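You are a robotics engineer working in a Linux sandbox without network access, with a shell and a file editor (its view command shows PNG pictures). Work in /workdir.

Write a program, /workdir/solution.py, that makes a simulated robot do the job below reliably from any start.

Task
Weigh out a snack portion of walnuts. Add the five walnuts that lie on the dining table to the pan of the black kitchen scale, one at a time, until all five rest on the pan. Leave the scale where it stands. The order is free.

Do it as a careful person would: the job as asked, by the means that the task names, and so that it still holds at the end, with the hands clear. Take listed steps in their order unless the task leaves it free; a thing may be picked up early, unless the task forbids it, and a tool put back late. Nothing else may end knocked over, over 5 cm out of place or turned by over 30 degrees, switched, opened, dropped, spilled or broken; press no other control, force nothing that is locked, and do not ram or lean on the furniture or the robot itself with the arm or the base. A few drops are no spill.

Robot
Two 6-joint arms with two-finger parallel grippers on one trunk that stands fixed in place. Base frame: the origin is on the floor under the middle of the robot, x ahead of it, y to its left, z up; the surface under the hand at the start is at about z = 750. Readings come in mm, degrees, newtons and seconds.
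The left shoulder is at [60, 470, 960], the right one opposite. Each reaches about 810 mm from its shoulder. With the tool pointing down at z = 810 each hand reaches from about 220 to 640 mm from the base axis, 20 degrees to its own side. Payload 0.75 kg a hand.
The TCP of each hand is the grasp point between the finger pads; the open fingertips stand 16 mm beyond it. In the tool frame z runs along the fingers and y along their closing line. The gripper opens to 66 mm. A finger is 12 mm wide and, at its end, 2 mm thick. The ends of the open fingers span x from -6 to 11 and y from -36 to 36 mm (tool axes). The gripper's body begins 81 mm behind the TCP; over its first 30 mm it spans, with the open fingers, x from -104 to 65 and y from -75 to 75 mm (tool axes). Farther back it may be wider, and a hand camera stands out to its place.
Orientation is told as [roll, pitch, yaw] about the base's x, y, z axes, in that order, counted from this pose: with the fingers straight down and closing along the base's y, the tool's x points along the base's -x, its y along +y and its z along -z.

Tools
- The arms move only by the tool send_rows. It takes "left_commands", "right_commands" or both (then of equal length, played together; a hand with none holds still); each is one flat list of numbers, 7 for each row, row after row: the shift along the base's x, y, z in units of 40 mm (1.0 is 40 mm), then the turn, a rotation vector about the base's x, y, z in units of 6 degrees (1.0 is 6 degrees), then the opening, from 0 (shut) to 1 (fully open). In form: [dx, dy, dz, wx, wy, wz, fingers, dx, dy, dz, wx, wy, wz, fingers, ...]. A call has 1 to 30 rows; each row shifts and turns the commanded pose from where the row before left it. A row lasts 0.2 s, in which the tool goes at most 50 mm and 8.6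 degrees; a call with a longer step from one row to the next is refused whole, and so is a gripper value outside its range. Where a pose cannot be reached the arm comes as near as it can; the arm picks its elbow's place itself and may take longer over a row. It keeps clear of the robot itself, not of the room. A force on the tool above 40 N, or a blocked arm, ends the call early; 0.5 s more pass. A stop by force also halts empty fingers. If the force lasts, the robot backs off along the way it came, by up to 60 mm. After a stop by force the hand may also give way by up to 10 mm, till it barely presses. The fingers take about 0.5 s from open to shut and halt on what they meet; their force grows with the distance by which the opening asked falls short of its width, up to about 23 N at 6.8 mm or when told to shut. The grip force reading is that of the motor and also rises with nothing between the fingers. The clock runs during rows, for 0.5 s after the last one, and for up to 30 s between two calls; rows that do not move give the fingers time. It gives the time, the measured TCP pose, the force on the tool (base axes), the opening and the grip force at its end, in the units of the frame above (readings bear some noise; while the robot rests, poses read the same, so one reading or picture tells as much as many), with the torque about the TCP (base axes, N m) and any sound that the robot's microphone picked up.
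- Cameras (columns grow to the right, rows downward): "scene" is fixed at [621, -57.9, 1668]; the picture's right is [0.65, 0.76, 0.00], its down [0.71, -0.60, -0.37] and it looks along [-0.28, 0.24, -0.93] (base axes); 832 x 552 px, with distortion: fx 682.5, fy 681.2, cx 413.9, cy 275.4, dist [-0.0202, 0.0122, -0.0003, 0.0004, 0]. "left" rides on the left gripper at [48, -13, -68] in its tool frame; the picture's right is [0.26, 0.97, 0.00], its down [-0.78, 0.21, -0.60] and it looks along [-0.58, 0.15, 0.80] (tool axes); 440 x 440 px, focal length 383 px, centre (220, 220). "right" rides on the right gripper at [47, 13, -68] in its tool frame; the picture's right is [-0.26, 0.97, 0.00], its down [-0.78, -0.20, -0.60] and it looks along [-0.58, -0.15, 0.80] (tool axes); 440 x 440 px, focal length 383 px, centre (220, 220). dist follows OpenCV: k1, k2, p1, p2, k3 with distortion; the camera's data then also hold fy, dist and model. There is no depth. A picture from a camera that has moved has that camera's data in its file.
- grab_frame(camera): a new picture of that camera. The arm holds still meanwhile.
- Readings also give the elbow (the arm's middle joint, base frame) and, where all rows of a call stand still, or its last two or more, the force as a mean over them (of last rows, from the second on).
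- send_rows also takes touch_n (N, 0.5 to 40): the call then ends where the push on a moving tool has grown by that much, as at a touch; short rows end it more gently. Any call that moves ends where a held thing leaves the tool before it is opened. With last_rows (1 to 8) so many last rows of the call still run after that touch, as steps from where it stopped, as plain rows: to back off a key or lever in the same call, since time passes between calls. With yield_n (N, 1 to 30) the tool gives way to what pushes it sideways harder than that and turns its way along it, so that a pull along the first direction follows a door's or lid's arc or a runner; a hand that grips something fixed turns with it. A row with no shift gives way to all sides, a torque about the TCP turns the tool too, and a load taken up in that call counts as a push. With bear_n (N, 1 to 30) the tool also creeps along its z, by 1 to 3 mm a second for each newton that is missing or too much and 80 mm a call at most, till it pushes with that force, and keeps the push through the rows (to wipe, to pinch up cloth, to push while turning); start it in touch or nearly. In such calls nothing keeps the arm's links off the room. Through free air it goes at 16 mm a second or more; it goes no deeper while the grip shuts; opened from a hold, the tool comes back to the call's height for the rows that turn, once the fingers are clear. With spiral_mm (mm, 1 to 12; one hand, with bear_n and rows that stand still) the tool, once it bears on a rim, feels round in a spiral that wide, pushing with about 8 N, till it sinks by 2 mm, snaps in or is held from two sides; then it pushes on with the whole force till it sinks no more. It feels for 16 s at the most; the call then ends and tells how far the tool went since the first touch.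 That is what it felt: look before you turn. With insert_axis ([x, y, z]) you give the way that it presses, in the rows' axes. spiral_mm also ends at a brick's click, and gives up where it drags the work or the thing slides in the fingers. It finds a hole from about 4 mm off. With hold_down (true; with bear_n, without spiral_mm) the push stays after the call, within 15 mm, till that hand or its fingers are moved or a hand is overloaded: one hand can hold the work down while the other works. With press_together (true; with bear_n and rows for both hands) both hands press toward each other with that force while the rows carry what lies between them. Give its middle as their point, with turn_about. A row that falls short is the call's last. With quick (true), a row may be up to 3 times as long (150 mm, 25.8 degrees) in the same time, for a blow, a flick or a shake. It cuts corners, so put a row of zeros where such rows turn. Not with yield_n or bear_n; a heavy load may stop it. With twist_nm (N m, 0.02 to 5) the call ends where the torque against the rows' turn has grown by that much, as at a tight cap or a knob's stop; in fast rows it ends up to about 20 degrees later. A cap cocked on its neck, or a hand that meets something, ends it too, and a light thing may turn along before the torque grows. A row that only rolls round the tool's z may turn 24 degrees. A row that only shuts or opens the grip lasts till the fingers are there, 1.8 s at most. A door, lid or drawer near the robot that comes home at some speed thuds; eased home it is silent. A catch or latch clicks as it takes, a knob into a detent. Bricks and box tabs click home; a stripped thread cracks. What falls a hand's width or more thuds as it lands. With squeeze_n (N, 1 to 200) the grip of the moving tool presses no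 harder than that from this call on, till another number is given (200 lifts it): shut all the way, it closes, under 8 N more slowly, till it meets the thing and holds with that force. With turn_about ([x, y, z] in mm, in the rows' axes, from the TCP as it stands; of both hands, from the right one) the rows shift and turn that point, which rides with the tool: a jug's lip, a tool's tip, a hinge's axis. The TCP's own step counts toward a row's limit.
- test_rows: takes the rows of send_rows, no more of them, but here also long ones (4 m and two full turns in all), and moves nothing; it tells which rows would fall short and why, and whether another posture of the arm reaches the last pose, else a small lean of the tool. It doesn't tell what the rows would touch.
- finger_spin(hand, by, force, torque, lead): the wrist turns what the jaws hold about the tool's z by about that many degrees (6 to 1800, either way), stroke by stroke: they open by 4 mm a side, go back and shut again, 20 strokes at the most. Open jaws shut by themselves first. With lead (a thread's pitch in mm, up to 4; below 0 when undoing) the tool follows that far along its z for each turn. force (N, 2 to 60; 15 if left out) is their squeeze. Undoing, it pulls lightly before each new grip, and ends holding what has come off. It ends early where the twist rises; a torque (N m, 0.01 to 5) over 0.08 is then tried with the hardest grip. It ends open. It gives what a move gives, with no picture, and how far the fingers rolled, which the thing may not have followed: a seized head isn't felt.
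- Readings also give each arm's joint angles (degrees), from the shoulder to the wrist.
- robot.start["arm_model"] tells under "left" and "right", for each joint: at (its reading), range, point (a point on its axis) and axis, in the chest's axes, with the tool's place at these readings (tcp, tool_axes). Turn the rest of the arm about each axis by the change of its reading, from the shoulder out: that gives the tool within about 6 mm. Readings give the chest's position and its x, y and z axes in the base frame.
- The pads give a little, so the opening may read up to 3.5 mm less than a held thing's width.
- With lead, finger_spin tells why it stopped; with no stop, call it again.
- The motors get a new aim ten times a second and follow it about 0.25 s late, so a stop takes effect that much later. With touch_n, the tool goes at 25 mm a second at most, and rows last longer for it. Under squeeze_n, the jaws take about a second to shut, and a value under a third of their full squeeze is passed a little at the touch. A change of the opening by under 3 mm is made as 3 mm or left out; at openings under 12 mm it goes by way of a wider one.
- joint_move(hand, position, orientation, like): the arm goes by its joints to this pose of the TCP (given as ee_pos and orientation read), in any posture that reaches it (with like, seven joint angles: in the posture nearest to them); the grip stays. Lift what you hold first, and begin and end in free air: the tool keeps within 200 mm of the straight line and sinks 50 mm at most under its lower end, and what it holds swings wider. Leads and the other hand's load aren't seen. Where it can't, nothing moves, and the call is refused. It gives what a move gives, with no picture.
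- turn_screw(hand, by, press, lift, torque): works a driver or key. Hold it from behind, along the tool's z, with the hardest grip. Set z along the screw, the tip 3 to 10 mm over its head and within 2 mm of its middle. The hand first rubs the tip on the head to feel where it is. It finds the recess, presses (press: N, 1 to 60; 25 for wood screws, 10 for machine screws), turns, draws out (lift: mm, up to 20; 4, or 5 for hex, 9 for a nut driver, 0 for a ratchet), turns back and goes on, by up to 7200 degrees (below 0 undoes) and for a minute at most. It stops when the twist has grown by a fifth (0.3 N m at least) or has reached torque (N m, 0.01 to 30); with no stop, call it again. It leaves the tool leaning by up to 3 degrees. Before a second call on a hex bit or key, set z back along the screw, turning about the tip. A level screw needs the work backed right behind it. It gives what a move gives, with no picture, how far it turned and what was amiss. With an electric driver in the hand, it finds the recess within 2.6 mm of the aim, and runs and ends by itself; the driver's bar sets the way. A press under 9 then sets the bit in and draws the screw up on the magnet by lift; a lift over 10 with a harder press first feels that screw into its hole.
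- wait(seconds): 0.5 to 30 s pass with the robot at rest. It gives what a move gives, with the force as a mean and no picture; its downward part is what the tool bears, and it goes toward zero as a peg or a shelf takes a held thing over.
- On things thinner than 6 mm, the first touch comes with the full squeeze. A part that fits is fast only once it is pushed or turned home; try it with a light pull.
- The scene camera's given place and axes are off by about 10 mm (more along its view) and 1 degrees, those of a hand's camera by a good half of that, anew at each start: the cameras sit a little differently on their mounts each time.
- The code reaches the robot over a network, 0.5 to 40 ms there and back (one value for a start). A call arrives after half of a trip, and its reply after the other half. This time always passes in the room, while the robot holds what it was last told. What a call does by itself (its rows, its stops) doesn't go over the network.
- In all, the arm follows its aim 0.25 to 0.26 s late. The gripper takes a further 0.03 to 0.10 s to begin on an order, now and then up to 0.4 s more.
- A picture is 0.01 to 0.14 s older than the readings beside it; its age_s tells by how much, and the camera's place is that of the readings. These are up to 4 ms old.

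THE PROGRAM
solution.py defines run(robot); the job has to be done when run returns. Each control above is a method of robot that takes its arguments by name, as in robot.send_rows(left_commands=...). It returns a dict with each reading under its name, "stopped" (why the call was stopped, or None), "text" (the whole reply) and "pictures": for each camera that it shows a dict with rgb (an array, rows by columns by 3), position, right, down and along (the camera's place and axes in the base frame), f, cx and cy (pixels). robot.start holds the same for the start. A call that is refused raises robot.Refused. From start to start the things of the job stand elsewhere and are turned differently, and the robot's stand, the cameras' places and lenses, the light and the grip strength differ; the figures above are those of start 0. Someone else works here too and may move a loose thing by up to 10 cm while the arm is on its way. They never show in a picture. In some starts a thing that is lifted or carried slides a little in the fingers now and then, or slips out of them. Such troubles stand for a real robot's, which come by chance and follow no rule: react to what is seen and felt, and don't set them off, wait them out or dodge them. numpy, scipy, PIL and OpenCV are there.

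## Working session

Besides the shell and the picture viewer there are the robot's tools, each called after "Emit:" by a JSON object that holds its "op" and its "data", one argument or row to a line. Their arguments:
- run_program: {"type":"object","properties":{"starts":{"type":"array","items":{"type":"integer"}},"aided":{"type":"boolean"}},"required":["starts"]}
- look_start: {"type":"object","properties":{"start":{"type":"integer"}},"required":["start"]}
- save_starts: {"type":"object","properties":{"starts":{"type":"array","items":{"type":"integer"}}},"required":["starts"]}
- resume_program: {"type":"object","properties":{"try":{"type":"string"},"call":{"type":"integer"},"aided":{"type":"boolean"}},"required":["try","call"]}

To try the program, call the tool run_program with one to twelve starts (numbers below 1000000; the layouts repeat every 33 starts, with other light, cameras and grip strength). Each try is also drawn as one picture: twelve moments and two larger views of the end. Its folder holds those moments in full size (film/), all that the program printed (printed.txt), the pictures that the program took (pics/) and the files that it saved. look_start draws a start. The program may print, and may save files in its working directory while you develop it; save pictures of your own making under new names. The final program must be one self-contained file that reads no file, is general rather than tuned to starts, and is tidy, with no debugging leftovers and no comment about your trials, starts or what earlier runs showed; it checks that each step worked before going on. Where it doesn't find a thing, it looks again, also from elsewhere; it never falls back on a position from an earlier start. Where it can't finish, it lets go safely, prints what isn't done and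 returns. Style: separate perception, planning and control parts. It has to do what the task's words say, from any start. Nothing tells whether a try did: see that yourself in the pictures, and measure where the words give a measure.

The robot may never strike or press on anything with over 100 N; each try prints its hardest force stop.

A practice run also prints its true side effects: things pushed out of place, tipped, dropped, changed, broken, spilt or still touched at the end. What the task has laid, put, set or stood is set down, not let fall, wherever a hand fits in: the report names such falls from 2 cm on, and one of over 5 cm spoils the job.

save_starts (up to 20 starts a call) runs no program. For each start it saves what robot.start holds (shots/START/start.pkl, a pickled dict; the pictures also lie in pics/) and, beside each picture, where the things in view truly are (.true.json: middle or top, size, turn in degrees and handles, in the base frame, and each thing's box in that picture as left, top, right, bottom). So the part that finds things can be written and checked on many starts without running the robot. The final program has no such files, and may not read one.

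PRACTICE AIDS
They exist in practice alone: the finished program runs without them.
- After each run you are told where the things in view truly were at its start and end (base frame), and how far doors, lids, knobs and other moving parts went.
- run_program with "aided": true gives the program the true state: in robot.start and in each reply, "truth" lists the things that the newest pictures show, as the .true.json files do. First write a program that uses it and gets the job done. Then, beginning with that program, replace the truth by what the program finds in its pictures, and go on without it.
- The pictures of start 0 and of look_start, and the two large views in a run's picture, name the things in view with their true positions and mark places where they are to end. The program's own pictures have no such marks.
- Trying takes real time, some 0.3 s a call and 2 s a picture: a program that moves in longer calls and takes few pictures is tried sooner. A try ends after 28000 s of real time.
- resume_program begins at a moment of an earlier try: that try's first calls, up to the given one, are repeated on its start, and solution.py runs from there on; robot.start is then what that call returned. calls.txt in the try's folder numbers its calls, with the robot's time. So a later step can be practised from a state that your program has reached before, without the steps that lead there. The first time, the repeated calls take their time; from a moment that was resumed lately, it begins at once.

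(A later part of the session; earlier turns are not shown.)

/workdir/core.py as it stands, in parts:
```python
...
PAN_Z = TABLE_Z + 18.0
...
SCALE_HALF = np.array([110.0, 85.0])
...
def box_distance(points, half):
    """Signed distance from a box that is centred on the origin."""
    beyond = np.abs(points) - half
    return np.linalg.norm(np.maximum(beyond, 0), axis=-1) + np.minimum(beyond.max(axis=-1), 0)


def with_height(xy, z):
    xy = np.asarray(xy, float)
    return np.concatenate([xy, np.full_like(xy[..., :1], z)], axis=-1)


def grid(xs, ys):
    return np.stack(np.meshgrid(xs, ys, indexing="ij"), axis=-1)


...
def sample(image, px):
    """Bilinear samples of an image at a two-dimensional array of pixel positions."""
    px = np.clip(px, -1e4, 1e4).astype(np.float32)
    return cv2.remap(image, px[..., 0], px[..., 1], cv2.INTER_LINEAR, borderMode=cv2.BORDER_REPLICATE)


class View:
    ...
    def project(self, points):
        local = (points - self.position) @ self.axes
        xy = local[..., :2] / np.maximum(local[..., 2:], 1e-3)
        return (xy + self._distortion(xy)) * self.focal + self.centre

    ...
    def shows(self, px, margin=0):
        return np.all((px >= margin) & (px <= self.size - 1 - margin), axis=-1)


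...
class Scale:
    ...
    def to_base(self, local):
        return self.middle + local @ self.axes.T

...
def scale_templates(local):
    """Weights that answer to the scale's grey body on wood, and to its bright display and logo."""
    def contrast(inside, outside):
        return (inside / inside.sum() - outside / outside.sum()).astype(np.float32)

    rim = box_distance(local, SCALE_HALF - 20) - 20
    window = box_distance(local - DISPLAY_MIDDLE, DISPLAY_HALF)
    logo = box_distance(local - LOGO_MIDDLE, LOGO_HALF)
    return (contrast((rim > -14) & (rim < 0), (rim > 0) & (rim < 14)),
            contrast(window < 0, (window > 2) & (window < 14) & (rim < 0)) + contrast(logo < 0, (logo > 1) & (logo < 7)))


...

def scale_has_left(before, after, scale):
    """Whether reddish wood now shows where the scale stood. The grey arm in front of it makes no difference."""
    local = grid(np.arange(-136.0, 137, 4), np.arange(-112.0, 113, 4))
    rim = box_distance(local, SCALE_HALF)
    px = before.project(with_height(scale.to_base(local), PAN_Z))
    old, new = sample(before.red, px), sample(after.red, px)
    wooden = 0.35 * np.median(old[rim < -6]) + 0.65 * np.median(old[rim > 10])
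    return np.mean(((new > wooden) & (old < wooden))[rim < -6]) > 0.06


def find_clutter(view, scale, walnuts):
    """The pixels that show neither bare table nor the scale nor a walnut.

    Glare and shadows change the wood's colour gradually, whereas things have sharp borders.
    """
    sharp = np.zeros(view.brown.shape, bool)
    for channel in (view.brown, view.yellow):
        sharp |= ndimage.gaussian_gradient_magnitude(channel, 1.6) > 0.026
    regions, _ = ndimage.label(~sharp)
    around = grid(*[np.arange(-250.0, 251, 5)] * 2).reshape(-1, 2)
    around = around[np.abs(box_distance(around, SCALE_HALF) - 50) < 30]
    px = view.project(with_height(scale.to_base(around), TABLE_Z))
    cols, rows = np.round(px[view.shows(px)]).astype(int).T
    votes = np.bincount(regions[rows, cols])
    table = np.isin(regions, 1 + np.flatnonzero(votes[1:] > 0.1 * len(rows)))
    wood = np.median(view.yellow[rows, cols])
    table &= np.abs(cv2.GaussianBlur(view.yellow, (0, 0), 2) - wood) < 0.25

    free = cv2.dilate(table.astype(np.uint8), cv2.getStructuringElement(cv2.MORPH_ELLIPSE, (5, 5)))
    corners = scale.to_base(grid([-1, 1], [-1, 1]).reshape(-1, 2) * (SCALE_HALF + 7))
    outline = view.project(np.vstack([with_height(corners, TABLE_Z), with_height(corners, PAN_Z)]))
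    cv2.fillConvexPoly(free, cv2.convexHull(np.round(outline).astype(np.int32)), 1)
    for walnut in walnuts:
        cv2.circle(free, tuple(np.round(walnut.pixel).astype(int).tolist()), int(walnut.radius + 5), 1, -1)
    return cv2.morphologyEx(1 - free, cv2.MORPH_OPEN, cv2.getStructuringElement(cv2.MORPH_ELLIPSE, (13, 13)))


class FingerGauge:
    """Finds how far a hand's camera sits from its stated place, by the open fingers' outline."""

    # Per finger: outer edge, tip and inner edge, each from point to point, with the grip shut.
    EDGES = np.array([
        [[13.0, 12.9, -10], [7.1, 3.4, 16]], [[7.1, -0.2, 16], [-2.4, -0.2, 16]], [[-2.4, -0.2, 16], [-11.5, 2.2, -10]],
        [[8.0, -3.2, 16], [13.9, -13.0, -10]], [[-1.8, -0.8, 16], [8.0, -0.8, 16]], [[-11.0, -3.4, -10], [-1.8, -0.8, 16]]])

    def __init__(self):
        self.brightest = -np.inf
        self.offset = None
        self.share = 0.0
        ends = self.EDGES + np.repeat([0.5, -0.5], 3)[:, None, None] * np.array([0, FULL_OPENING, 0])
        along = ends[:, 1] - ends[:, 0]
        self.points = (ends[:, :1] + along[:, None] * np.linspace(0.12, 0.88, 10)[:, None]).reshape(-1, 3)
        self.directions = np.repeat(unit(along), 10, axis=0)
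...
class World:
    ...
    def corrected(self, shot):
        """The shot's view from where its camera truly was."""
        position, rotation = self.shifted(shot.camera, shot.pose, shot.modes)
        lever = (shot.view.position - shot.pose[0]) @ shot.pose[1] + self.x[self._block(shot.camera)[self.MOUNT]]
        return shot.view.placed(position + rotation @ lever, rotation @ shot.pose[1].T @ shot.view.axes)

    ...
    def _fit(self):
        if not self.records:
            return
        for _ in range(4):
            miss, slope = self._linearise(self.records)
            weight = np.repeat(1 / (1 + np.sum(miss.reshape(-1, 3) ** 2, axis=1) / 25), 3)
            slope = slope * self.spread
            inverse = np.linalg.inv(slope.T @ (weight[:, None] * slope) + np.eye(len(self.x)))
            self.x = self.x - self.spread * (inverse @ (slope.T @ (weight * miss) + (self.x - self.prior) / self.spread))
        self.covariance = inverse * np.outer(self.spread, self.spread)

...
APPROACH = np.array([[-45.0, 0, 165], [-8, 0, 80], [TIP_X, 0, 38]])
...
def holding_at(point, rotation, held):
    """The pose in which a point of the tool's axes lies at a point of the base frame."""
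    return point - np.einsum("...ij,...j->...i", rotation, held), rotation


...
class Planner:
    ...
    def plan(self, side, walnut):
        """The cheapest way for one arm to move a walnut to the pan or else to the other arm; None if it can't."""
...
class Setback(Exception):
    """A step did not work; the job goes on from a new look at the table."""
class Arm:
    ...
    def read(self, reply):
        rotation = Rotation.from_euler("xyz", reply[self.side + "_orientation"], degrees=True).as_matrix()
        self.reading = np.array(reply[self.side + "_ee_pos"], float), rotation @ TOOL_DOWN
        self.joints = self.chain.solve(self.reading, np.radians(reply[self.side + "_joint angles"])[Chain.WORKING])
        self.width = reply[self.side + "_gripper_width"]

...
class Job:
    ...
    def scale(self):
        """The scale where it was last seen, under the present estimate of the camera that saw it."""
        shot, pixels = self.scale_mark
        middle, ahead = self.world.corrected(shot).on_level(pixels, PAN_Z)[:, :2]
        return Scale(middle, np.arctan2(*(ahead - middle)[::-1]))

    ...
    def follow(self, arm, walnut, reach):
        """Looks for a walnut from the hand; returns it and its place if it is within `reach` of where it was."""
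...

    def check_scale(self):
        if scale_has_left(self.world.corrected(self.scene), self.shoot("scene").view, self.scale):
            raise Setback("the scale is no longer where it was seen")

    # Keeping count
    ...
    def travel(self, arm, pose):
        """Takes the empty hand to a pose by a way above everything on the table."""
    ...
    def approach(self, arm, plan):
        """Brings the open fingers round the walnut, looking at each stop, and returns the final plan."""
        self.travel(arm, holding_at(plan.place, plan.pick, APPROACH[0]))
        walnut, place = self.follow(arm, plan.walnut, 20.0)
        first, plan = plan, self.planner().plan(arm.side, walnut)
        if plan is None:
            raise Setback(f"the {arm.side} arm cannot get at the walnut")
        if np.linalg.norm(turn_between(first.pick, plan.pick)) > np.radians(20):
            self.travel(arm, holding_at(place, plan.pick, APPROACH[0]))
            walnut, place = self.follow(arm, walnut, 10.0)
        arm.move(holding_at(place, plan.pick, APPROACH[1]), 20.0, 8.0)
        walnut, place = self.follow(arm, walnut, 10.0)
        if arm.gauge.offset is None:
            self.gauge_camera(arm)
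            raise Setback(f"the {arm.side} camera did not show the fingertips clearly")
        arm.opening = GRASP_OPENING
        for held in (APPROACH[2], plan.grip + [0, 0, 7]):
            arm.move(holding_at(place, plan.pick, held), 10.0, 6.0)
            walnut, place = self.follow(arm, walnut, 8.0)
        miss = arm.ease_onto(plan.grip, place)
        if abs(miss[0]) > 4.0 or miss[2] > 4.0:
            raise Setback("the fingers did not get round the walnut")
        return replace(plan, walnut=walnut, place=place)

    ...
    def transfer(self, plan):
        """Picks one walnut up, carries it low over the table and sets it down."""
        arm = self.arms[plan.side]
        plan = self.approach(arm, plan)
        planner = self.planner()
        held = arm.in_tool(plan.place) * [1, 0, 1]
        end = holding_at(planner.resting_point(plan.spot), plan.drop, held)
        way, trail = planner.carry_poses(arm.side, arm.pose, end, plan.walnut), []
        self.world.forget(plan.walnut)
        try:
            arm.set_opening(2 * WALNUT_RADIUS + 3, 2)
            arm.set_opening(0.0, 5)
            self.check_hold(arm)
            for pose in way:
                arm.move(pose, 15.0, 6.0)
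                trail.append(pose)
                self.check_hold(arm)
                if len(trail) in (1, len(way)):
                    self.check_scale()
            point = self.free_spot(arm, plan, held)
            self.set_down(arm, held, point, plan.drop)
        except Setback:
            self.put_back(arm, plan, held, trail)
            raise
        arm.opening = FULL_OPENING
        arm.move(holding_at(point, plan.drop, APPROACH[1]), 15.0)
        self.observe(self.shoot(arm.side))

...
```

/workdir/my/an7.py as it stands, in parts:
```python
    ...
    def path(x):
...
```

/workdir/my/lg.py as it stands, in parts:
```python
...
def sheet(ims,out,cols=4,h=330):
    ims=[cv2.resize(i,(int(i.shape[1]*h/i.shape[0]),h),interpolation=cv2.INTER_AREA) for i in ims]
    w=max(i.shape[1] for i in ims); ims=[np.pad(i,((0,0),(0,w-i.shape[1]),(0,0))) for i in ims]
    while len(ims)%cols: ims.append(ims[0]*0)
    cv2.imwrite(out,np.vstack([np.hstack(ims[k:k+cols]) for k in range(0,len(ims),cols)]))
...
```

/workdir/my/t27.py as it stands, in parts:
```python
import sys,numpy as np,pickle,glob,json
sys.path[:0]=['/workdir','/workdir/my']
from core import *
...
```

```bash
cd /workdir && python3 - <<'EOF'
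s=open('core.py').read()
a=s.index('def scale_has_left'); b=s.index('def find_clutter')
s=s[:a]+s[b:]
new='''def something_has_left(before, after, scale, clutter):
    """Whether bare wood now shows where the scale or a thing near it stood. The grey arm does not pass for wood."""
    cell, reach = 4.0, 340.0
    local = grid(*[np.arange(-reach, reach + 1, cell)] * 2)
    rim = box_distance(local, SCALE_HALF)
    px = before.project(with_height(scale.to_base(local), PAN_Z))
    old, new = (sample(np.dstack([view.red, 0.7 * view.warm]), px) for view in (before, after))
    wood = np.median(old[(rim > 10) & (rim < 28)], axis=0)
    contrast = wood[0] - np.median(old[rim < -6, 0])
    old, new = (np.abs(colour - wood).max(axis=-1) / contrast for colour in (old, new))
    taken = ((rim < -6) | (sample(clutter, px) > 0)) & before.shows(px) & (np.linalg.norm(local, axis=-1) < reach)
    uncovered = ndimage.binary_opening(taken & (old > 0.7) & (new < 0.35), np.ones((2, 2)))
    return uncovered.sum() * cell ** 2 > 800


'''
s=s.replace('class FingerGauge:',new+'class FingerGauge:')
s=s.replace('''    def check_scale(self):
        if scale_has_left(self.world.corrected(self.scene), self.shoot("scene").view, self.scale):
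            raise Setback("the scale is no longer where it was seen")
''','''    def check_table(self):
        if something_has_left(self.world.corrected(self.scene), self.shoot("scene").view, self.scale, self.clutter):
            raise Setback("the scale or a thing near it is no longer where it was seen")
''')
s=s.replace('self.check_scale()','self.check_table()')
s=s.replace('''        self.travel(arm, holding_at(plan.place, plan.pick, APPROACH[0]))
        walnut, place = self.follow(arm, plan.walnut, 20.0)
''','''        self.travel(arm, holding_at(plan.place, plan.pick, APPROACH[0]))
        self.check_table()
        walnut, place = self.follow(arm, plan.walnut, 20.0)
''')
s=s.replace('''    return (contrast((rim > -14) & (rim < 0), (rim > 0) & (rim < 14)),
            contrast(window < 0, (window > 2) & (window < 14) & (rim < 0)) + contrast(logo < 0, (logo > 1) & (logo < 7)))
''','''    body = contrast((rim > -14) & (rim < 0), (rim > 0) & (rim < 14))
    display = contrast(window < 0, (window > 2) & (window < 14) & (rim < 0))
    return body, display + contrast(logo < 0, (logo > 1) & (logo < 7))
''')
s=s.replace('''    EDGES = np.array([
        [[13.0, 12.9, -10], [7.1, 3.4, 16]], [[7.1, -0.2, 16], [-2.4, -0.2, 16]], [[-2.4, -0.2, 16], [-11.5, 2.2, -10]],
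        [[8.0, -3.2, 16], [13.9, -13.0, -10]], [[-1.8, -0.8, 16], [8.0, -0.8, 16]], [[-11.0, -3.4, -10], [-1.8, -0.8, 16]]])
''','''    EDGES = np.array([[[13.0, 12.9, -10], [7.1, 3.4, 16]],
                      [[7.1, -0.2, 16], [-2.4, -0.2, 16]],
                      [[-2.4, -0.2, 16], [-11.5, 2.2, -10]],
                      [[8.0, -3.2, 16], [13.9, -13.0, -10]],
                      [[-1.8, -0.8, 16], [8.0, -0.8, 16]],
                      [[-11.0, -3.4, -10], [-1.8, -0.8, 16]]])
''')
s=s.replace('''            self.x = self.x - self.spread * (inverse @ (slope.T @ (weight * miss) + (self.x - self.prior) / self.spread))
''','''            gradient = slope.T @ (weight * miss) + (self.x - self.prior) / self.spread
            self.x = self.x - self.spread * (inverse @ gradient)
''')
open('core.py','w').write(s)
EOF
awk 'length>120{print FILENAME": "FNR": "length}' core.py; diff my/core_v3.py core.py | head -120
cat > my/inject2.py <<'EOF'


# ---- development: the first walnut is made to go by way of the table; one check picture is shifted
_run_plain = run


def run(robot):
    best, shoot, transfer = Planner._best, Job.shoot, Job.transfer
    state = {"n": 0, "done": False, "scenes": 0}

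    def no_pan(self, side, walnut, picks, spots, costs):
        if spots is self.PAN_SPOTS and not state["done"]:
            return None
        return best(self, side, walnut, picks, spots, costs)

    def counted(self, plan):
        state["n"] += 1
        state["scenes"] = 0
        transfer(self, plan)
        state["done"] = True

    def shifted(self, camera, picture=None):
        if camera == "scene" and picture is None:
            state["scenes"] += 1
            if (state["n"], state["scenes"]) in ((3, 1), (4, 3)):
                print("(inject: shifted picture)", end=" ")
                picture = dict(self.robot.grab_frame(camera=camera)["pictures"][camera])
                picture["rgb"] = np.roll(picture["rgb"], 30, axis=1)
        return shoot(self, camera, picture)

    Planner._best, Job.shoot, Job.transfer = no_pan, shifted, counted
    try:
        _run_plain(robot)
    finally:
        Planner._best, Job.shoot, Job.transfer = best, shoot, transfer
EOF
cat core.py my/devtail.py my/inject2.py > solution.py && python3 -c "import ast;ast.parse(open('solution.py').read())"
```

```text
293,294c293,295
<     return (contrast((rim > -14) & (rim < 0), (rim > 0) & (rim < 14)),
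<             contrast(window < 0, (window > 2) & (window < 14) & (rim < 0)) + contrast(logo < 0, (logo > 1) & (logo < 7)))
---
>     body = contrast((rim > -14) & (rim < 0), (rim > 0) & (rim < 14))
>     display = contrast(window < 0, (window > 2) & (window < 14) & (rim < 0))
>     return body, display + contrast(logo < 0, (logo > 1) & (logo < 7))
329,338d329
< def scale_has_left(before, after, scale):
<     """Whether reddish wood now shows where the scale stood. The grey arm in front of it makes no difference."""
<     local = grid(np.arange(-136.0, 137, 4), np.arange(-112.0, 113, 4))
<     rim = box_distance(local, SCALE_HALF)
<     px = before.project(with_height(scale.to_base(local), PAN_Z))
<     old, new = sample(before.red, px), sample(after.red, px)
<     wooden = 0.35 * np.median(old[rim < -6]) + 0.65 * np.median(old[rim > 10])
<     return np.mean(((new > wooden) & (old < wooden))[rim < -6]) > 0.06
< 
< 
365a357,371
> def something_has_left(before, after, scale, clutter):
>     """Whether bare wood now shows where the scale or a thing near it stood. The grey arm does not pass for wood."""
>     cell, reach = 4.0, 340.0
>     local = grid(*[np.arange(-reach, reach + 1, cell)] * 2)
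>     rim = box_distance(local, SCALE_HALF)
>     px = before.project(with_height(scale.to_base(local), PAN_Z))
>     old, new = (sample(np.dstack([view.red, 0.7 * view.warm]), px) for view in (before, after))
>     wood = np.median(old[(rim > 10) & (rim < 28)], axis=0)
>     contrast = wood[0] - np.median(old[rim < -6, 0])
>     old, new = (np.abs(colour - wood).max(axis=-1) / contrast for colour in (old, new))
>     taken = ((rim < -6) | (sample(clutter, px) > 0)) & before.shows(px) & (np.linalg.norm(local, axis=-1) < reach)
>     uncovered = ndimage.binary_opening(taken & (old > 0.7) & (new < 0.35), np.ones((2, 2)))
>     return uncovered.sum() * cell ** 2 > 800
> 
> 
370,372c376,381
<     EDGES = np.array([
<         [[13.0, 12.9, -10], [7.1, 3.4, 16]], [[7.1, -0.2, 16], [-2.4, -0.2, 16]], [[-2.4, -0.2, 16], [-11.5, 2.2, -10]],
<         [[8.0, -3.2, 16], [13.9, -13.0, -10]], [[-1.8, -0.8, 16], [8.0, -0.8, 16]], [[-11.0, -3.4, -10], [-1.8, -0.8, 16]]])
---
>     EDGES = np.array([[[13.0, 12.9, -10], [7.1, 3.4, 16]],
>                       [[7.1, -0.2, 16], [-2.4, -0.2, 16]],
>                       [[-2.4, -0.2, 16], [-11.5, 2.2, -10]],
>                       [[8.0, -3.2, 16], [13.9, -13.0, -10]],
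>                       [[-1.8, -0.8, 16], [8.0, -0.8, 16]],
>                       [[-11.0, -3.4, -10], [-1.8, -0.8, 16]]])
653c662,663
<             self.x = self.x - self.spread * (inverse @ (slope.T @ (weight * miss) + (self.x - self.prior) / self.spread))
---
>             gradient = slope.T @ (weight * miss) + (self.x - self.prior) / self.spread
>             self.x = self.x - self.spread * (inverse @ gradient)
1178,1180c1188,1190
<     def check_scale(self):
<         if scale_has_left(self.world.corrected(self.scene), self.shoot("scene").view, self.scale):
<             raise Setback("the scale is no longer where it was seen")
---
>     def check_table(self):
>         if something_has_left(self.world.corrected(self.scene), self.shoot("scene").view, self.scale, self.clutter):
>             raise Setback("the scale or a thing near it is no longer where it was seen")
1216a1227
>         self.check_table()
1294c1305
<                     self.check_scale()
---
>                     self.check_table()
```

Emit:
{"op": "run_program", "data": {
  "starts": [29,30],
  "aided": true
}}

```text
start 29: the program ran to its end; ended at 414 s after 232 calls; force stops 0; side effects: none; picture: runs/017_start29/film.png
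truly, at the start (base frame, mm): walnut middle [425.0, -89.0, 761.0], turned -114.0 degrees; kitchen scale pan top [518.0, 50.0, 768.0], turned -90.0 degrees; walnut middle [517.0, -80.0, 761.0], turned -101.0 degrees; walnut middle [567.0, 184.0, 761.0], turned -111.0 degrees; walnut middle [456.0, 235.0, 761.0], turned 67.0 degrees; walnut middle [290.0, 144.0, 761.0], turned -117.0 degrees; kitchen scale tare button middle [414.0, -5.0, 769.0], slid to -0.0 (shut 0.0, open 2.0); kitchen scale middle [500.0, 50.0, 759.0], turned -90.0 degrees; lunch box lid middle [780.0, 248.0, 804.0], turned to -0.0 degrees (shut 0.0, open 130.0); mug middle [612.0, -204.0, 798.0], turned -50.0 degrees; lunch box middle [780.0, 250.0, 775.0], turned 0.0 degrees; salt shaker middle [750.0, 50.0, 794.0], turned -90.0 degrees
truly, at the end (base frame, mm): walnut middle [483.0, 88.0, 779.0], turned -99.0 degrees; kitchen scale pan top [518.0, 50.0, 768.0], turned -90.0 degrees; walnut middle [486.0, 15.0, 779.0], turned -118.0 degrees; walnut middle [560.0, 87.0, 779.0], turned -118.0 degrees; walnut middle [565.0, 7.0, 779.0], turned 76.0 degrees; walnut middle [522.0, 47.0, 779.0], turned -85.0 degrees
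truly, parts that move: kitchen scale tare button slides from 0 (shut) to 2 (open) mm: -0 at the start, -0 to -0 on the way, -0 at the end; lunch box lid turns from 0 (shut) to 130 (open) degrees: -0 at the start, -0 to -0 on the way, -0 at the end
[4 t=10] right walnut [502.8 -61.4 761. ] lean 15 spot [ -23.3 -116.4] cost 219 Looking again: the right camera did not show the fingertips clearly.
[15 t=41] right walnut [515.2 -84.2 761. ] lean 10 spot [ -22.9 -117.2] cost 236 | [-1.2 -1.5  7. ]>[ 0.7 -0.5 -0.2] n2 | [ 2.7 -1.7  7.5]>[-0.3  0.   0.7] n1
[43 t=94] right walnut [422.3 -92.6 761. ] lean 10 spot [-20. -38.] cost 10 (inject: shifted picture) Looking again: the scale or a thing near it is no longer where it was seen.
[49 t=109] right walnut [477.5 -70.6 761. ] lean 15 spot [-20. -38.] cost 10 | [-2.2  0.7  5.6]>[ 1.1 -0.4  0.4] n1 (inject: shifted picture) | [ 4.5 -0.1  9.5]>[ 0.9 -0.6  0.9] n2
Looking again: the scale or a thing near it is no longer where it was seen.
[76 t=156] right walnut [478.2 -69.8 761. ] lean 15 spot [-20. -38.] cost 22 | [-0.6 -0.1  6.9]>[ 0.2 -1.3 -0.3] n2 | [ 0.  -0.6  7. ]>[1.3 0.8 1.3] n3
[107 t=209] left walnut [422.8 -91.5 761. ] lean 30 spot [-20.  38.] cost 18 | [1.  0.5 7. ]>[ 0.7  0.1 -0.3] n2 | [ 1.1 -0.7  8. ]>[ 1.8 -0.2  1.4] n3
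[139 t=262] left walnut [287.5 143.8 761. ] lean 10 spot [18.  0.] cost 14 | [0.7 0.6 7.3]>[ 0.1 -0.1 -0.4] n2 | [1.3 1.6 5.3]>[1.6 1.3 1.5] n3
[171 t=317] left walnut [564.1 183.4 761. ] lean 10 spot [56. 38.] cost 8 | [-1.3  1.5  6.2]>[-1.4  0.2 -1.1] n2 | [-1.8  1.   3.5]>[ 2.1 -0.   1.4] n3
[201 t=363] left walnut [453.  234.4 761. ] lean 15 spot [ 56. -38.] cost 22 | [ 0.3 -0.2  5.4]>[-0.6 -0.2 -0.1] n2 | [ 0.4 -0.5  5.7]>[ 3.4 -0.7  0.6] n3
Done: all 5 walnuts rest on the pan.
maxF 29.3 shoulder 59.7 gauge [0.93, 0.92]

start 30: the program ran to its end; ended at 371 s after 219 calls; force stops 0; side effects: none; picture: runs/017_start30/film.png
truly, at the start (base frame, mm): walnut middle [445.0, -128.0, 761.0], turned 161.0 degrees; kitchen scale pan top [518.0, 50.0, 768.0], turned -90.0 degrees; walnut middle [496.0, -100.0, 761.0], turned -81.0 degrees; walnut middle [560.0, 218.0, 761.0], turned -65.0 degrees; walnut middle [464.0, 246.0, 761.0], turned -14.0 degrees; walnut middle [351.0, 131.0, 761.0], turned -67.0 degrees; kitchen scale tare button middle [414.0, -5.0, 769.0], slid to -0.0 (shut 0.0, open 2.0); mug middle [612.0, -204.0, 798.0], turned -50.0 degrees; kitchen scale middle [500.0, 50.0, 759.0], turned -90.0 degrees; empty seltzer can middle [750.0, -250.0, 811.0], turned -90.0 degrees
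truly, at the end (base frame, mm): walnut middle [482.0, 14.0, 779.0], turned 169.0 degrees; kitchen scale pan top [518.0, 50.0, 768.0], turned -90.0 degrees; walnut middle [558.0, 14.0, 779.0], turned -96.0 degrees; walnut middle [557.0, 88.0, 779.0], turned -75.0 degrees; walnut middle [517.0, 49.0, 779.0], turned -35.0 degrees; walnut middle [480.0, 89.0, 779.0], turned -59.0 degrees
truly, parts that move: kitchen scale tare button slides from 0 (shut) to 2 (open) mm: -0 at the start, -0 to -0 on the way, -0 at the end; lunch box lid turns from 0 (shut) to 130 (open) degrees: -0 at the start, -0 to -0 on the way, -0 at the end
[5 t=11] left walnut [358.7 132.6 761. ] lean 0 spot [-137.8   30.8] cost 213 | [-2.9  0.8  7.1]>[-1.4 -0.  -0.8] n2 | [1.  0.7 8.1]>[1.6 0.5 1.5] n3
[35 t=68] right walnut [ 443.4 -130.1  761. ] lean 10 spot [-20. -38.] cost 12 | [0.1 2.4 6.2]>[ 0.9 -0.6 -0.2] n2 | [4.4 0.9 6.1]>[ 0.8 -0.1  1.7] n3
[65 t=117] right walnut [491.9 -99.6 761. ] lean 20 spot [ 56. -38.] cost 21 (inject: shifted picture) Looking again: the scale or a thing near it is no longer where it was seen.
[71 t=131] right walnut [491.9 -99.6 761. ] lean 20 spot [ 56. -38.] cost 31 | [0.5 0.1 5.9]>[ 0.3 -0.2 -0.7] n3 (inject: shifted picture) | [2.2 0.8 9.1]>[0.9 0.1 0.6] n1
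Looking again: the scale or a thing near it is no longer where it was seen.
[99 t=179] right walnut [493.6 -99.3 761. ] lean 20 spot [ 56. -38.] cost 41 | [-0.6  0.1  5.8]>[-0.5 -0.8 -0.9] n2 | [4.4 0.3 5.4]>[2.3 0.9 2.3] n3
[129 t=229] left walnut [358.9  82.1 761. ] lean 5 spot [-20.  38.] cost 6 | [1.1 0.3 4.8]>[ 0.2 -0.   0.9] n1 | [-0.8 -1.4  6.3]>[ 0.9 -0.6  0.5] n3
[158 t=275] left walnut [555.4 219.4 761. ] lean 10 spot [56. 38.] cost 9 | [ 1.4 -2.   8.2]>[ 1.3  0.6 -1.1] n3 | [-0.4 -1.6  4.9]>[ 1.3 -1.   1.6] n3
[189 t=323] left walnut [458.9 246.8 761. ] lean 10 spot [18.  0.] cost 11 | [ 2.1 -2.6  6.5]>[ 0.6 -0.6 -0.8] n2 | [3.6 0.6 7.1]>[ 0.8 -0.2  0.9] n2
Done: all 5 walnuts rest on the pan.
maxF 33.0 shoulder 61.3 gauge [1.0, 1.0]
```

```bash
cd /workdir && cp core.py my/core_v4.py && cp core.py solution.py && python3 -c "import ast;ast.parse(open('solution.py').read())" && grep -n "open(\|pickle\|truth\|print(" solution.py; md5sum solution.py
```

```text
1331:                print(f"Looking again: {setback}.")
1341:            print(f"Done: all {WALNUTS} walnuts rest on the pan.")
1344:        print(f"Not done: {done} of {WALNUTS} walnuts rest on the pan. Could not be moved: {left}. "
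8056a6d6b952506ebbd51a000f8a1907  solution.py
```

Emit:
{"op": "run_program", "data": {
  "starts": [438,444,451,460,461,453,455,457,458,459,439,442]
}}

```text
start 438: the program ran to its end; ended at 246 s after 152 calls; force stops 0; side effects: none; picture: runs/018_start438/film.png
truly, at the start (base frame, mm): walnut middle [427.0, -109.0, 761.0], turned -70.0 degrees; kitchen scale pan top [518.0, 100.0, 768.0], turned -90.0 degrees; walnut middle [594.0, -52.0, 761.0], turned 80.0 degrees; walnut middle [650.0, 270.0, 761.0], turned 140.0 degrees; walnut middle [567.0, 243.0, 761.0], turned 91.0 degrees; walnut middle [380.0, 242.0, 761.0], turned 98.0 degrees; kitchen scale tare button middle [414.0, 45.0, 769.0], slid to -0.0 (shut 0.0, open 2.0); kitchen scale middle [500.0, 100.0, 759.0], turned -90.0 degrees; mug middle [612.0, -154.0, 798.0], turned -50.0 degrees; lunch box lid middle [780.0, 298.0, 804.0], turned to -0.0 degrees (shut 0.0, open 130.0); lunch box middle [780.0, 300.0, 775.0], turned 0.0 degrees
truly, at the end (base frame, mm): walnut middle [487.0, 67.0, 779.0], turned -49.0 degrees; kitchen scale pan top [518.0, 100.0, 768.0], turned -90.0 degrees; walnut middle [557.0, 59.0, 779.0], turned 130.0 degrees; walnut middle [560.0, 137.0, 779.0], turned 121.0 degrees; walnut middle [480.0, 136.0, 779.0], turned 78.0 degrees; walnut middle [520.0, 98.0, 779.0], turned 136.0 degrees
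truly, parts that move: kitchen scale tare button slides from 0 (shut) to 2 (open) mm: -0 at the start, -0 to -0 on the way, -0 at the end; lunch box lid turns from 0 (shut) to 130 (open) degrees: -0 at the start, -0 to -0 on the way, -0 at the end
Done: all 5 walnuts rest on the pan.

start 444: the program ran to its end; ended at 257 s after 160 calls; force stops 0; side effects: none; picture: runs/018_start444/film.png
truly, at the start (base frame, mm): walnut middle [433.0, -148.0, 761.0], turned -171.0 degrees; kitchen scale pan top [518.0, 50.0, 768.0], turned -90.0 degrees; walnut middle [605.0, -88.0, 761.0], turned 132.0 degrees; walnut middle [659.0, 191.0, 761.0], turned -80.0 degrees; walnut middle [543.0, 196.0, 761.0], turned -168.0 degrees; walnut middle [402.0, 175.0, 761.0], turned 174.0 degrees; kitchen scale tare button middle [414.0, -5.0, 769.0], slid to -0.0 (shut 0.0, open 2.0); mug middle [612.0, -204.0, 798.0], turned -50.0 degrees; kitchen scale middle [500.0, 50.0, 759.0], turned -90.0 degrees; empty seltzer can middle [750.0, -250.0, 811.0], turned -90.0 degrees; salt shaker middle [750.0, 50.0, 794.0], turned -90.0 degrees
truly, at the end (base frame, mm): walnut middle [481.0, 13.0, 779.0], turned -163.0 degrees; kitchen scale pan top [518.0, 50.0, 768.0], turned -90.0 degrees; walnut middle [554.0, 12.0, 779.0], turned -177.0 degrees; walnut middle [555.0, 88.0, 779.0], turned -105.0 degrees; walnut middle [479.0, 89.0, 779.0], turned 179.0 degrees; walnut middle [520.0, 48.0, 779.0], turned 178.0 degrees
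truly, parts that move: kitchen scale tare button slides from 0 (shut) to 2 (open) mm: -0 at the start, -0 to -0 on the way, -0 at the end; lunch box lid turns from 0 (shut) to 130 (open) degrees: -0 at the start, -0 to -0 on the way, -0 at the end
Done: all 5 walnuts rest on the pan.

start 451: the program ran to its end; ended at 259 s after 155 calls; force stops 0; side effects: none; picture: runs/018_start451/film.png
truly, at the start (base frame, mm): walnut middle [247.0, -438.0, 761.0], turned 5.0 degrees; kitchen scale pan top [402.0, -402.0, 768.0], turned -135.0 degrees; walnut middle [341.0, -518.0, 761.0], turned -156.0 degrees; walnut middle [547.0, -377.0, 761.0], turned -10.0 degrees; walnut middle [532.0, -247.0, 761.0], turned -133.0 degrees; walnut middle [384.0, -187.0, 761.0], turned -50.0 degrees; kitchen scale tare button middle [289.0, -367.0, 769.0], slid to -0.0 (shut 0.0, open 2.0); kitchen scale middle [389.0, -389.0, 759.0], turned -135.0 degrees; mug middle [288.0, -648.0, 798.0], turned -95.0 degrees; salt shaker middle [566.0, -566.0, 794.0], turned -135.0 degrees
truly, at the end (base frame, mm): walnut middle [351.0, -401.0, 779.0], turned 4.0 degrees; kitchen scale pan top [402.0, -402.0, 768.0], turned -135.0 degrees; walnut middle [402.0, -455.0, 779.0], turned -170.0 degrees; walnut middle [455.0, -402.0, 779.0], turned -18.0 degrees; walnut middle [404.0, -347.0, 779.0], turned -138.0 degrees; walnut middle [401.0, -402.0, 779.0], turned -84.0 degrees; mug middle [288.0, -648.0, 798.0], turned -95.0 degrees; empty seltzer can middle [354.0, -778.0, 811.0], turned -135.0 degrees
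truly, parts that move: kitchen scale tare button slides from 0 (shut) to 2 (open) mm: -0 at the start, -0 to -0 on the way, -0 at the end; lunch box lid turns from 0 (shut) to 130 (open) degrees: -0 at the start, -0 to -0 on the way, -0 at the end
Done: all 5 walnuts rest on the pan.

start 460: the program ran to its end; ended at 251 s after 152 calls; force stops 0; side effects: none; picture: runs/018_start460/film.png
truly, at the start (base frame, mm): walnut middle [370.0, -75.0, 761.0], turned -100.0 degrees; kitchen scale pan top [568.0, 100.0, 768.0], turned -90.0 degrees; walnut middle [538.0, -29.0, 761.0], turned -178.0 degrees; walnut middle [573.0, 287.0, 761.0], turned 162.0 degrees; walnut middle [429.0, 307.0, 761.0], turned -83.0 degrees; walnut middle [325.0, 248.0, 761.0], turned -41.0 degrees; kitchen scale tare button middle [464.0, 45.0, 769.0], slid to -0.0 (shut 0.0, open 2.0); kitchen scale middle [550.0, 100.0, 759.0], turned -90.0 degrees
truly, at the end (base frame, mm): walnut middle [532.0, 61.0, 779.0], turned -80.0 degrees; kitchen scale pan top [568.0, 100.0, 768.0], turned -90.0 degrees; walnut middle [607.0, 62.0, 779.0], turned -164.0 degrees; walnut middle [532.0, 137.0, 779.0], turned 146.0 degrees; walnut middle [569.0, 99.0, 779.0], turned -77.0 degrees; walnut middle [610.0, 138.0, 779.0], turned -37.0 degrees
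truly, parts that move: kitchen scale tare button slides from 0 (shut) to 2 (open) mm: -0 at the start, -0 to -0 on the way, -0 at the end; lunch box lid turns from 0 (shut) to 130 (open) degrees: -0 at the start, -0 to -0 on the way, -0 at the end
Done: all 5 walnuts rest on the pan.

start 461: the program ran to its end; ended at 251 s after 155 calls; force stops 0; side effects: none; picture: runs/018_start461/film.png
truly, at the start (base frame, mm): walnut middle [510.0, -174.0, 761.0], turned -157.0 degrees; kitchen scale pan top [568.0, 0.0, 768.0], turned -90.0 degrees; walnut middle [633.0, -146.0, 761.0], turned 158.0 degrees; walnut middle [659.0, 124.0, 761.0], turned -73.0 degrees; walnut middle [536.0, 150.0, 761.0], turned -7.0 degrees; walnut middle [465.0, 181.0, 761.0], turned -101.0 degrees; kitchen scale tare button middle [464.0, -55.0, 769.0], slid to -0.0 (shut 0.0, open 2.0); kitchen scale middle [550.0, 0.0, 759.0], turned -90.0 degrees; mug middle [662.0, -254.0, 798.0], turned -50.0 degrees
truly, at the end (base frame, mm): walnut middle [533.0, -34.0, 779.0], turned -147.0 degrees; kitchen scale pan top [568.0, 0.0, 768.0], turned -90.0 degrees; walnut middle [611.0, -37.0, 779.0], turned -170.0 degrees; walnut middle [569.0, -1.0, 779.0], turned -74.0 degrees; walnut middle [531.0, 38.0, 779.0], turned -14.0 degrees; walnut middle [611.0, 35.0, 779.0], turned -118.0 degrees
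truly, parts that move: kitchen scale tare button slides from 0 (shut) to 2 (open) mm: -0 at the start, -0 to -0 on the way, -0 at the end; lunch box lid turns from 0 (shut) to 130 (open) degrees: -0 at the start, -0 to -0 on the way, -0 at the end
Done: all 5 walnuts rest on the pan.

start 453: the program ran to its end; ended at 240 s after 151 calls; force stops 0; side effects: none; picture: runs/018_start453/film.png
truly, at the start (base frame, mm): walnut middle [373.0, -24.0, 761.0], turned -75.0 degrees; kitchen scale pan top [468.0, 100.0, 768.0], turned -90.0 degrees; walnut middle [490.0, -22.0, 761.0], turned -83.0 degrees; walnut middle [556.0, 270.0, 761.0], turned 180.0 degrees; walnut middle [431.0, 225.0, 761.0], turned 16.0 degrees; walnut middle [280.0, 255.0, 761.0], turned -159.0 degrees; kitchen scale tare button middle [364.0, 45.0, 769.0], slid to -0.0 (shut 0.0, open 2.0); kitchen scale middle [450.0, 100.0, 759.0], turned -90.0 degrees; mug middle [562.0, -154.0, 798.0], turned -50.0 degrees; lunch box lid middle [730.0, 298.0, 804.0], turned to -0.0 degrees (shut 0.0, open 130.0); lunch box middle [730.0, 300.0, 775.0], turned 0.0 degrees
truly, at the end (base frame, mm): walnut middle [428.0, 140.0, 779.0], turned -44.0 degrees; kitchen scale pan top [468.0, 100.0, 768.0], turned -90.0 degrees; walnut middle [434.0, 64.0, 779.0], turned -75.0 degrees; walnut middle [503.0, 137.0, 779.0], turned -179.0 degrees; walnut middle [506.0, 59.0, 779.0], turned 21.0 degrees; walnut middle [468.0, 101.0, 779.0], turned -116.0 degrees
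truly, parts that move: kitchen scale tare button slides from 0 (shut) to 2 (open) mm: -0 at the start, -0 to -0 on the way, -0 at the end; lunch box lid turns from 0 (shut) to 130 (open) degrees: -0 at the start, -0 to -0 on the way, -0 at the end
Done: all 5 walnuts rest on the pan.

start 455: the program ran to its end; ended at 251 s after 157 calls; force stops 0; side effects: none; picture: runs/018_start455/film.png
truly, at the start (base frame, mm): walnut middle [459.0, -19.0, 761.0], turned 136.0 degrees; kitchen scale pan top [568.0, 100.0, 768.0], turned -90.0 degrees; walnut middle [529.0, -108.0, 761.0], turned -152.0 degrees; walnut middle [627.0, 280.0, 761.0], turned -50.0 degrees; walnut middle [501.0, 263.0, 761.0], turned 105.0 degrees; walnut middle [372.0, 269.0, 761.0], turned 161.0 degrees; kitchen scale middle [550.0, 100.0, 759.0], turned -90.0 degrees; kitchen scale tare button middle [464.0, 45.0, 769.0], slid to -0.0 (shut 0.0, open 2.0); lunch box lid middle [830.0, 298.0, 804.0], turned to -0.0 degrees (shut 0.0, open 130.0); lunch box middle [830.0, 300.0, 775.0], turned 0.0 degrees
truly, at the end (base frame, mm): walnut middle [528.0, 141.0, 779.0], turned 176.0 degrees; kitchen scale pan top [568.0, 100.0, 768.0], turned -90.0 degrees; walnut middle [533.0, 66.0, 779.0], turned -137.0 degrees; walnut middle [609.0, 137.0, 779.0], turned -61.0 degrees; walnut middle [609.0, 61.0, 779.0], turned 93.0 degrees; walnut middle [570.0, 99.0, 779.0], turned 144.0 degrees
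truly, parts that move: kitchen scale tare button slides from 0 (shut) to 2 (open) mm: -0 at the start, -0 to -0 on the way, -0 at the end; lunch box lid turns from 0 (shut) to 130 (open) degrees: -0 at the start, -0 to -0 on the way, -0 at the end
Done: all 5 walnuts rest on the pan.

start 457: the program ran to its end; ended at 233 s after 149 calls; force stops 0; side effects: none; picture: runs/018_start457/film.png
truly, at the start (base frame, mm): walnut middle [365.0, -32.0, 761.0], turned 19.0 degrees; kitchen scale pan top [468.0, 100.0, 768.0], turned -90.0 degrees; walnut middle [467.0, -39.0, 761.0], turned -174.0 degrees; walnut middle [498.0, 296.0, 761.0], turned -89.0 degrees; walnut middle [440.0, 255.0, 761.0], turned 106.0 degrees; walnut middle [268.0, 154.0, 761.0], turned -33.0 degrees; kitchen scale tare button middle [364.0, 45.0, 769.0], slid to -0.0 (shut 0.0, open 2.0); mug middle [562.0, -154.0, 798.0], turned -50.0 degrees; kitchen scale middle [450.0, 100.0, 759.0], turned -90.0 degrees; empty seltzer can middle [700.0, -200.0, 811.0], turned -90.0 degrees; lunch box lid middle [730.0, 298.0, 804.0], turned to -0.0 degrees (shut 0.0, open 130.0); salt shaker middle [700.0, 100.0, 794.0], turned -90.0 degrees; lunch box middle [730.0, 300.0, 775.0], turned 0.0 degrees
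truly, at the end (base frame, mm): walnut middle [465.0, 102.0, 779.0], turned 37.0 degrees; kitchen scale pan top [468.0, 100.0, 768.0], turned -90.0 degrees; walnut middle [427.0, 62.0, 779.0], turned -170.0 degrees; walnut middle [506.0, 137.0, 779.0], turned -105.0 degrees; walnut middle [506.0, 61.0, 779.0], turned 92.0 degrees; walnut middle [430.0, 138.0, 779.0], turned -17.0 degrees
truly, parts that move: kitchen scale tare button slides from 0 (shut) to 2 (open) mm: -0 at the start, -0 to -0 on the way, -0 at the end; lunch box lid turns from 0 (shut) to 130 (open) degrees: -0 at the start, -0 to -0 on the way, -0 at the end
Done: all 5 walnuts rest on the pan.

start 458: the program ran to its end; ended at 255 s after 158 calls; force stops 0; side effects: none; picture: runs/018_start458/film.png
truly, at the start (base frame, mm): walnut middle [425.0, -89.0, 761.0], turned -114.0 degrees; kitchen scale pan top [518.0, 50.0, 768.0], turned -90.0 degrees; walnut middle [517.0, -80.0, 761.0], turned -102.0 degrees; walnut middle [567.0, 184.0, 761.0], turned -111.0 degrees; walnut middle [456.0, 235.0, 761.0], turned 66.0 degrees; walnut middle [290.0, 144.0, 761.0], turned -117.0 degrees; kitchen scale tare button middle [414.0, -5.0, 769.0], slid to -0.0 (shut 0.0, open 2.0); kitchen scale middle [500.0, 50.0, 759.0], turned -90.0 degrees; mug middle [612.0, -204.0, 798.0], turned -50.0 degrees; lunch box lid middle [780.0, 248.0, 804.0], turned to -0.0 degrees (shut 0.0, open 130.0); lunch box middle [780.0, 250.0, 775.0], turned 0.0 degrees; salt shaker middle [750.0, 50.0, 794.0], turned -90.0 degrees; empty seltzer can middle [750.0, -250.0, 811.0], turned -90.0 degrees
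truly, at the end (base frame, mm): walnut middle [518.0, 48.0, 779.0], turned -99.0 degrees; kitchen scale pan top [518.0, 50.0, 768.0], turned -90.0 degrees; walnut middle [480.0, 10.0, 779.0], turned -92.0 degrees; walnut middle [558.0, 87.0, 779.0], turned -119.0 degrees; walnut middle [560.0, 10.0, 779.0], turned 75.0 degrees; walnut middle [481.0, 85.0, 779.0], turned -104.0 degrees
truly, parts that move: kitchen scale tare button slides from 0 (shut) to 2 (open) mm: -0 at the start, -0 to -0 on the way, -0 at the end; lunch box lid turns from 0 (shut) to 130 (open) degrees: -0 at the start, -0 to -0 on the way, -0 at the end
Done: all 5 walnuts rest on the pan.

start 459: the program ran to its end; ended at 253 s after 157 calls; force stops 0; side effects: none; picture: runs/018_start459/film.png
truly, at the start (base frame, mm): walnut middle [445.0, -128.0, 761.0], turned 161.0 degrees; kitchen scale pan top [518.0, 50.0, 768.0], turned -90.0 degrees; walnut middle [496.0, -100.0, 761.0], turned -81.0 degrees; walnut middle [560.0, 218.0, 761.0], turned -65.0 degrees; walnut middle [464.0, 246.0, 761.0], turned -14.0 degrees; walnut middle [351.0, 131.0, 761.0], turned -67.0 degrees; kitchen scale tare button middle [414.0, -5.0, 769.0], slid to -0.0 (shut 0.0, open 2.0); kitchen scale middle [500.0, 50.0, 759.0], turned -90.0 degrees; mug middle [612.0, -204.0, 798.0], turned -50.0 degrees; lunch box lid middle [780.0, 248.0, 804.0], turned to -0.0 degrees (shut 0.0, open 130.0); lunch box middle [780.0, 250.0, 775.0], turned 0.0 degrees
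truly, at the end (base frame, mm): walnut middle [482.0, 9.0, 779.0], turned 169.0 degrees; kitchen scale pan top [518.0, 50.0, 768.0], turned -90.0 degrees; walnut middle [560.0, 12.0, 779.0], turned -78.0 degrees; walnut middle [479.0, 87.0, 779.0], turned -81.0 degrees; walnut middle [520.0, 47.0, 779.0], turned -29.0 degrees; walnut middle [558.0, 87.0, 779.0], turned -59.0 degrees
truly, parts that move: kitchen scale tare button slides from 0 (shut) to 2 (open) mm: -0 at the start, -0 to -0 on the way, -0 at the end; lunch box lid turns from 0 (shut) to 130 (open) degrees: -0 at the start, -0 to -0 on the way, -0 at the end
Done: all 5 walnuts rest on the pan.

start 439: the program ran to its end; ended at 253 s after 156 calls; force stops 0; side effects: none; picture: runs/018_start439/film.png
truly, at the start (base frame, mm): walnut middle [440.0, -69.0, 761.0], turned 171.0 degrees; kitchen scale pan top [518.0, 100.0, 768.0], turned -90.0 degrees; walnut middle [504.0, -17.0, 761.0], turned -33.0 degrees; walnut middle [659.0, 300.0, 761.0], turned 146.0 degrees; walnut middle [476.0, 269.0, 761.0], turned -95.0 degrees; walnut middle [393.0, 245.0, 761.0], turned 12.0 degrees; kitchen scale tare button middle [414.0, 45.0, 769.0], slid to -0.0 (shut 0.0, open 2.0); kitchen scale middle [500.0, 100.0, 759.0], turned -90.0 degrees; mug middle [612.0, -154.0, 798.0], turned -50.0 degrees; lunch box lid middle [780.0, 298.0, 804.0], turned to -0.0 degrees (shut 0.0, open 130.0); salt shaker middle [750.0, 100.0, 794.0], turned -90.0 degrees; lunch box middle [780.0, 300.0, 775.0], turned 0.0 degrees
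truly, at the end (base frame, mm): walnut middle [557.0, 64.0, 779.0], turned -173.0 degrees; kitchen scale pan top [518.0, 100.0, 768.0], turned -90.0 degrees; walnut middle [485.0, 66.0, 779.0], turned -47.0 degrees; walnut middle [556.0, 139.0, 779.0], turned 112.0 degrees; walnut middle [479.0, 138.0, 779.0], turned -107.0 degrees; walnut middle [519.0, 99.0, 779.0], turned -23.0 degrees
truly, parts that move: kitchen scale tare button slides from 0 (shut) to 2 (open) mm: -0 at the start, -0 to -0 on the way, -0 at the end; lunch box lid turns from 0 (shut) to 130 (open) degrees: -0 at the start, -0 to -0 on the way, -0 at the end
Done: all 5 walnuts rest on the pan.

start 442: the program ran to its end; ended at 248 s after 153 calls; force stops 0; side effects: none; picture: runs/018_start442/film.png
truly, at the start (base frame, mm): walnut middle [440.0, -124.0, 761.0], turned 120.0 degrees; kitchen scale pan top [518.0, 0.0, 768.0], turned -90.0 degrees; walnut middle [561.0, -126.0, 761.0], turned 3.0 degrees; walnut middle [616.0, 159.0, 761.0], turned -96.0 degrees; walnut middle [493.0, 143.0, 761.0], turned 35.0 degrees; walnut middle [362.0, 187.0, 761.0], turned -80.0 degrees; kitchen scale tare button middle [414.0, -55.0, 769.0], slid to -0.0 (shut 0.0, open 2.0); kitchen scale middle [500.0, 0.0, 759.0], turned -90.0 degrees; mug middle [612.0, -254.0, 798.0], turned -50.0 degrees
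truly, at the end (base frame, mm): walnut middle [483.0, -38.0, 779.0], turned 102.0 degrees; kitchen scale pan top [518.0, 0.0, 768.0], turned -90.0 degrees; walnut middle [560.0, -39.0, 779.0], turned 30.0 degrees; walnut middle [483.0, 35.0, 779.0], turned -110.0 degrees; walnut middle [559.0, 36.0, 779.0], turned 33.0 degrees; walnut middle [523.0, -7.0, 779.0], turned -83.0 degrees
truly, parts that move: kitchen scale tare button slides from 0 (shut) to 2 (open) mm: -0 at the start, -0 to -0 on the way, -0 at the end; lunch box lid turns from 0 (shut) to 130 (open) degrees: -0 at the start, -0 to -0 on the way, -0 at the end
Done: all 5 walnuts rest on the pan.
```

```bash
cd /workdir && md5sum solution.py core.py runs/018_start438/solution.py && ls runs/018_start438/film | tr '\n' ' ' && python3 - <<'EOF'
import glob,cv2,sys,numpy as np
sys.path.insert(0,'/workdir/my')
from lg import sheet
ims=[]
for d in sorted(glob.glob('/workdir/runs/018_*')):
    f=sorted(glob.glob(d+'/film/*'))
    f=[x for x in f if cv2.imread(x) is not None and cv2.imread(x).shape[1]>cv2.imread(x).shape[0]]
    im=cv2.imread(f[-1]); cv2.putText(im,d.split('start')[-1],(8,40),0,1.3,(0,255,255),3); ims.append(im)
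    print(d,f[-1].split('/')[-1],open(d+'/printed.txt').read().strip())
sheet(ims,'/workdir/my/a.png',cols=3,h=400)
EOF
```

```text
8056a6d6b952506ebbd51a000f8a1907  solution.py
8056a6d6b952506ebbd51a000f8a1907  core.py
8056a6d6b952506ebbd51a000f8a1907  runs/018_start438/solution.py
00_0s.png 01_19s.png 02_40s.png 03_59s.png 04_80s.png 05_96s.png 06_118s.png 07_138s.png 08_164s.png 09_192s.png 10_219s.png 11_246s.png /workdir/runs/018_start438 11_246s.png Done: all 5 walnuts rest on the pan.
/workdir/runs/018_start439 11_253s.png Done: all 5 walnuts rest on the pan.
/workdir/runs/018_start442 11_248s.png Done: all 5 walnuts rest on the pan.
/workdir/runs/018_start444 11_257s.png Done: all 5 walnuts rest on the pan.
/workdir/runs/018_start451 11_259s.png Done: all 5 walnuts rest on the pan.
/workdir/runs/018_start453 11_240s.png Done: all 5 walnuts rest on the pan.
/workdir/runs/018_start455 11_251s.png Done: all 5 walnuts rest on the pan.
/workdir/runs/018_start457 11_233s.png Done: all 5 walnuts rest on the pan.
/workdir/runs/018_start458 11_255s.png Done: all 5 walnuts rest on the pan.
/workdir/runs/018_start459 11_253s.png Done: all 5 walnuts rest on the pan.
/workdir/runs/018_start460 11_251s.png Done: all 5 walnuts rest on the pan.
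/workdir/runs/018_start461 11_251s.png Done: all 5 walnuts rest on the pan.
```

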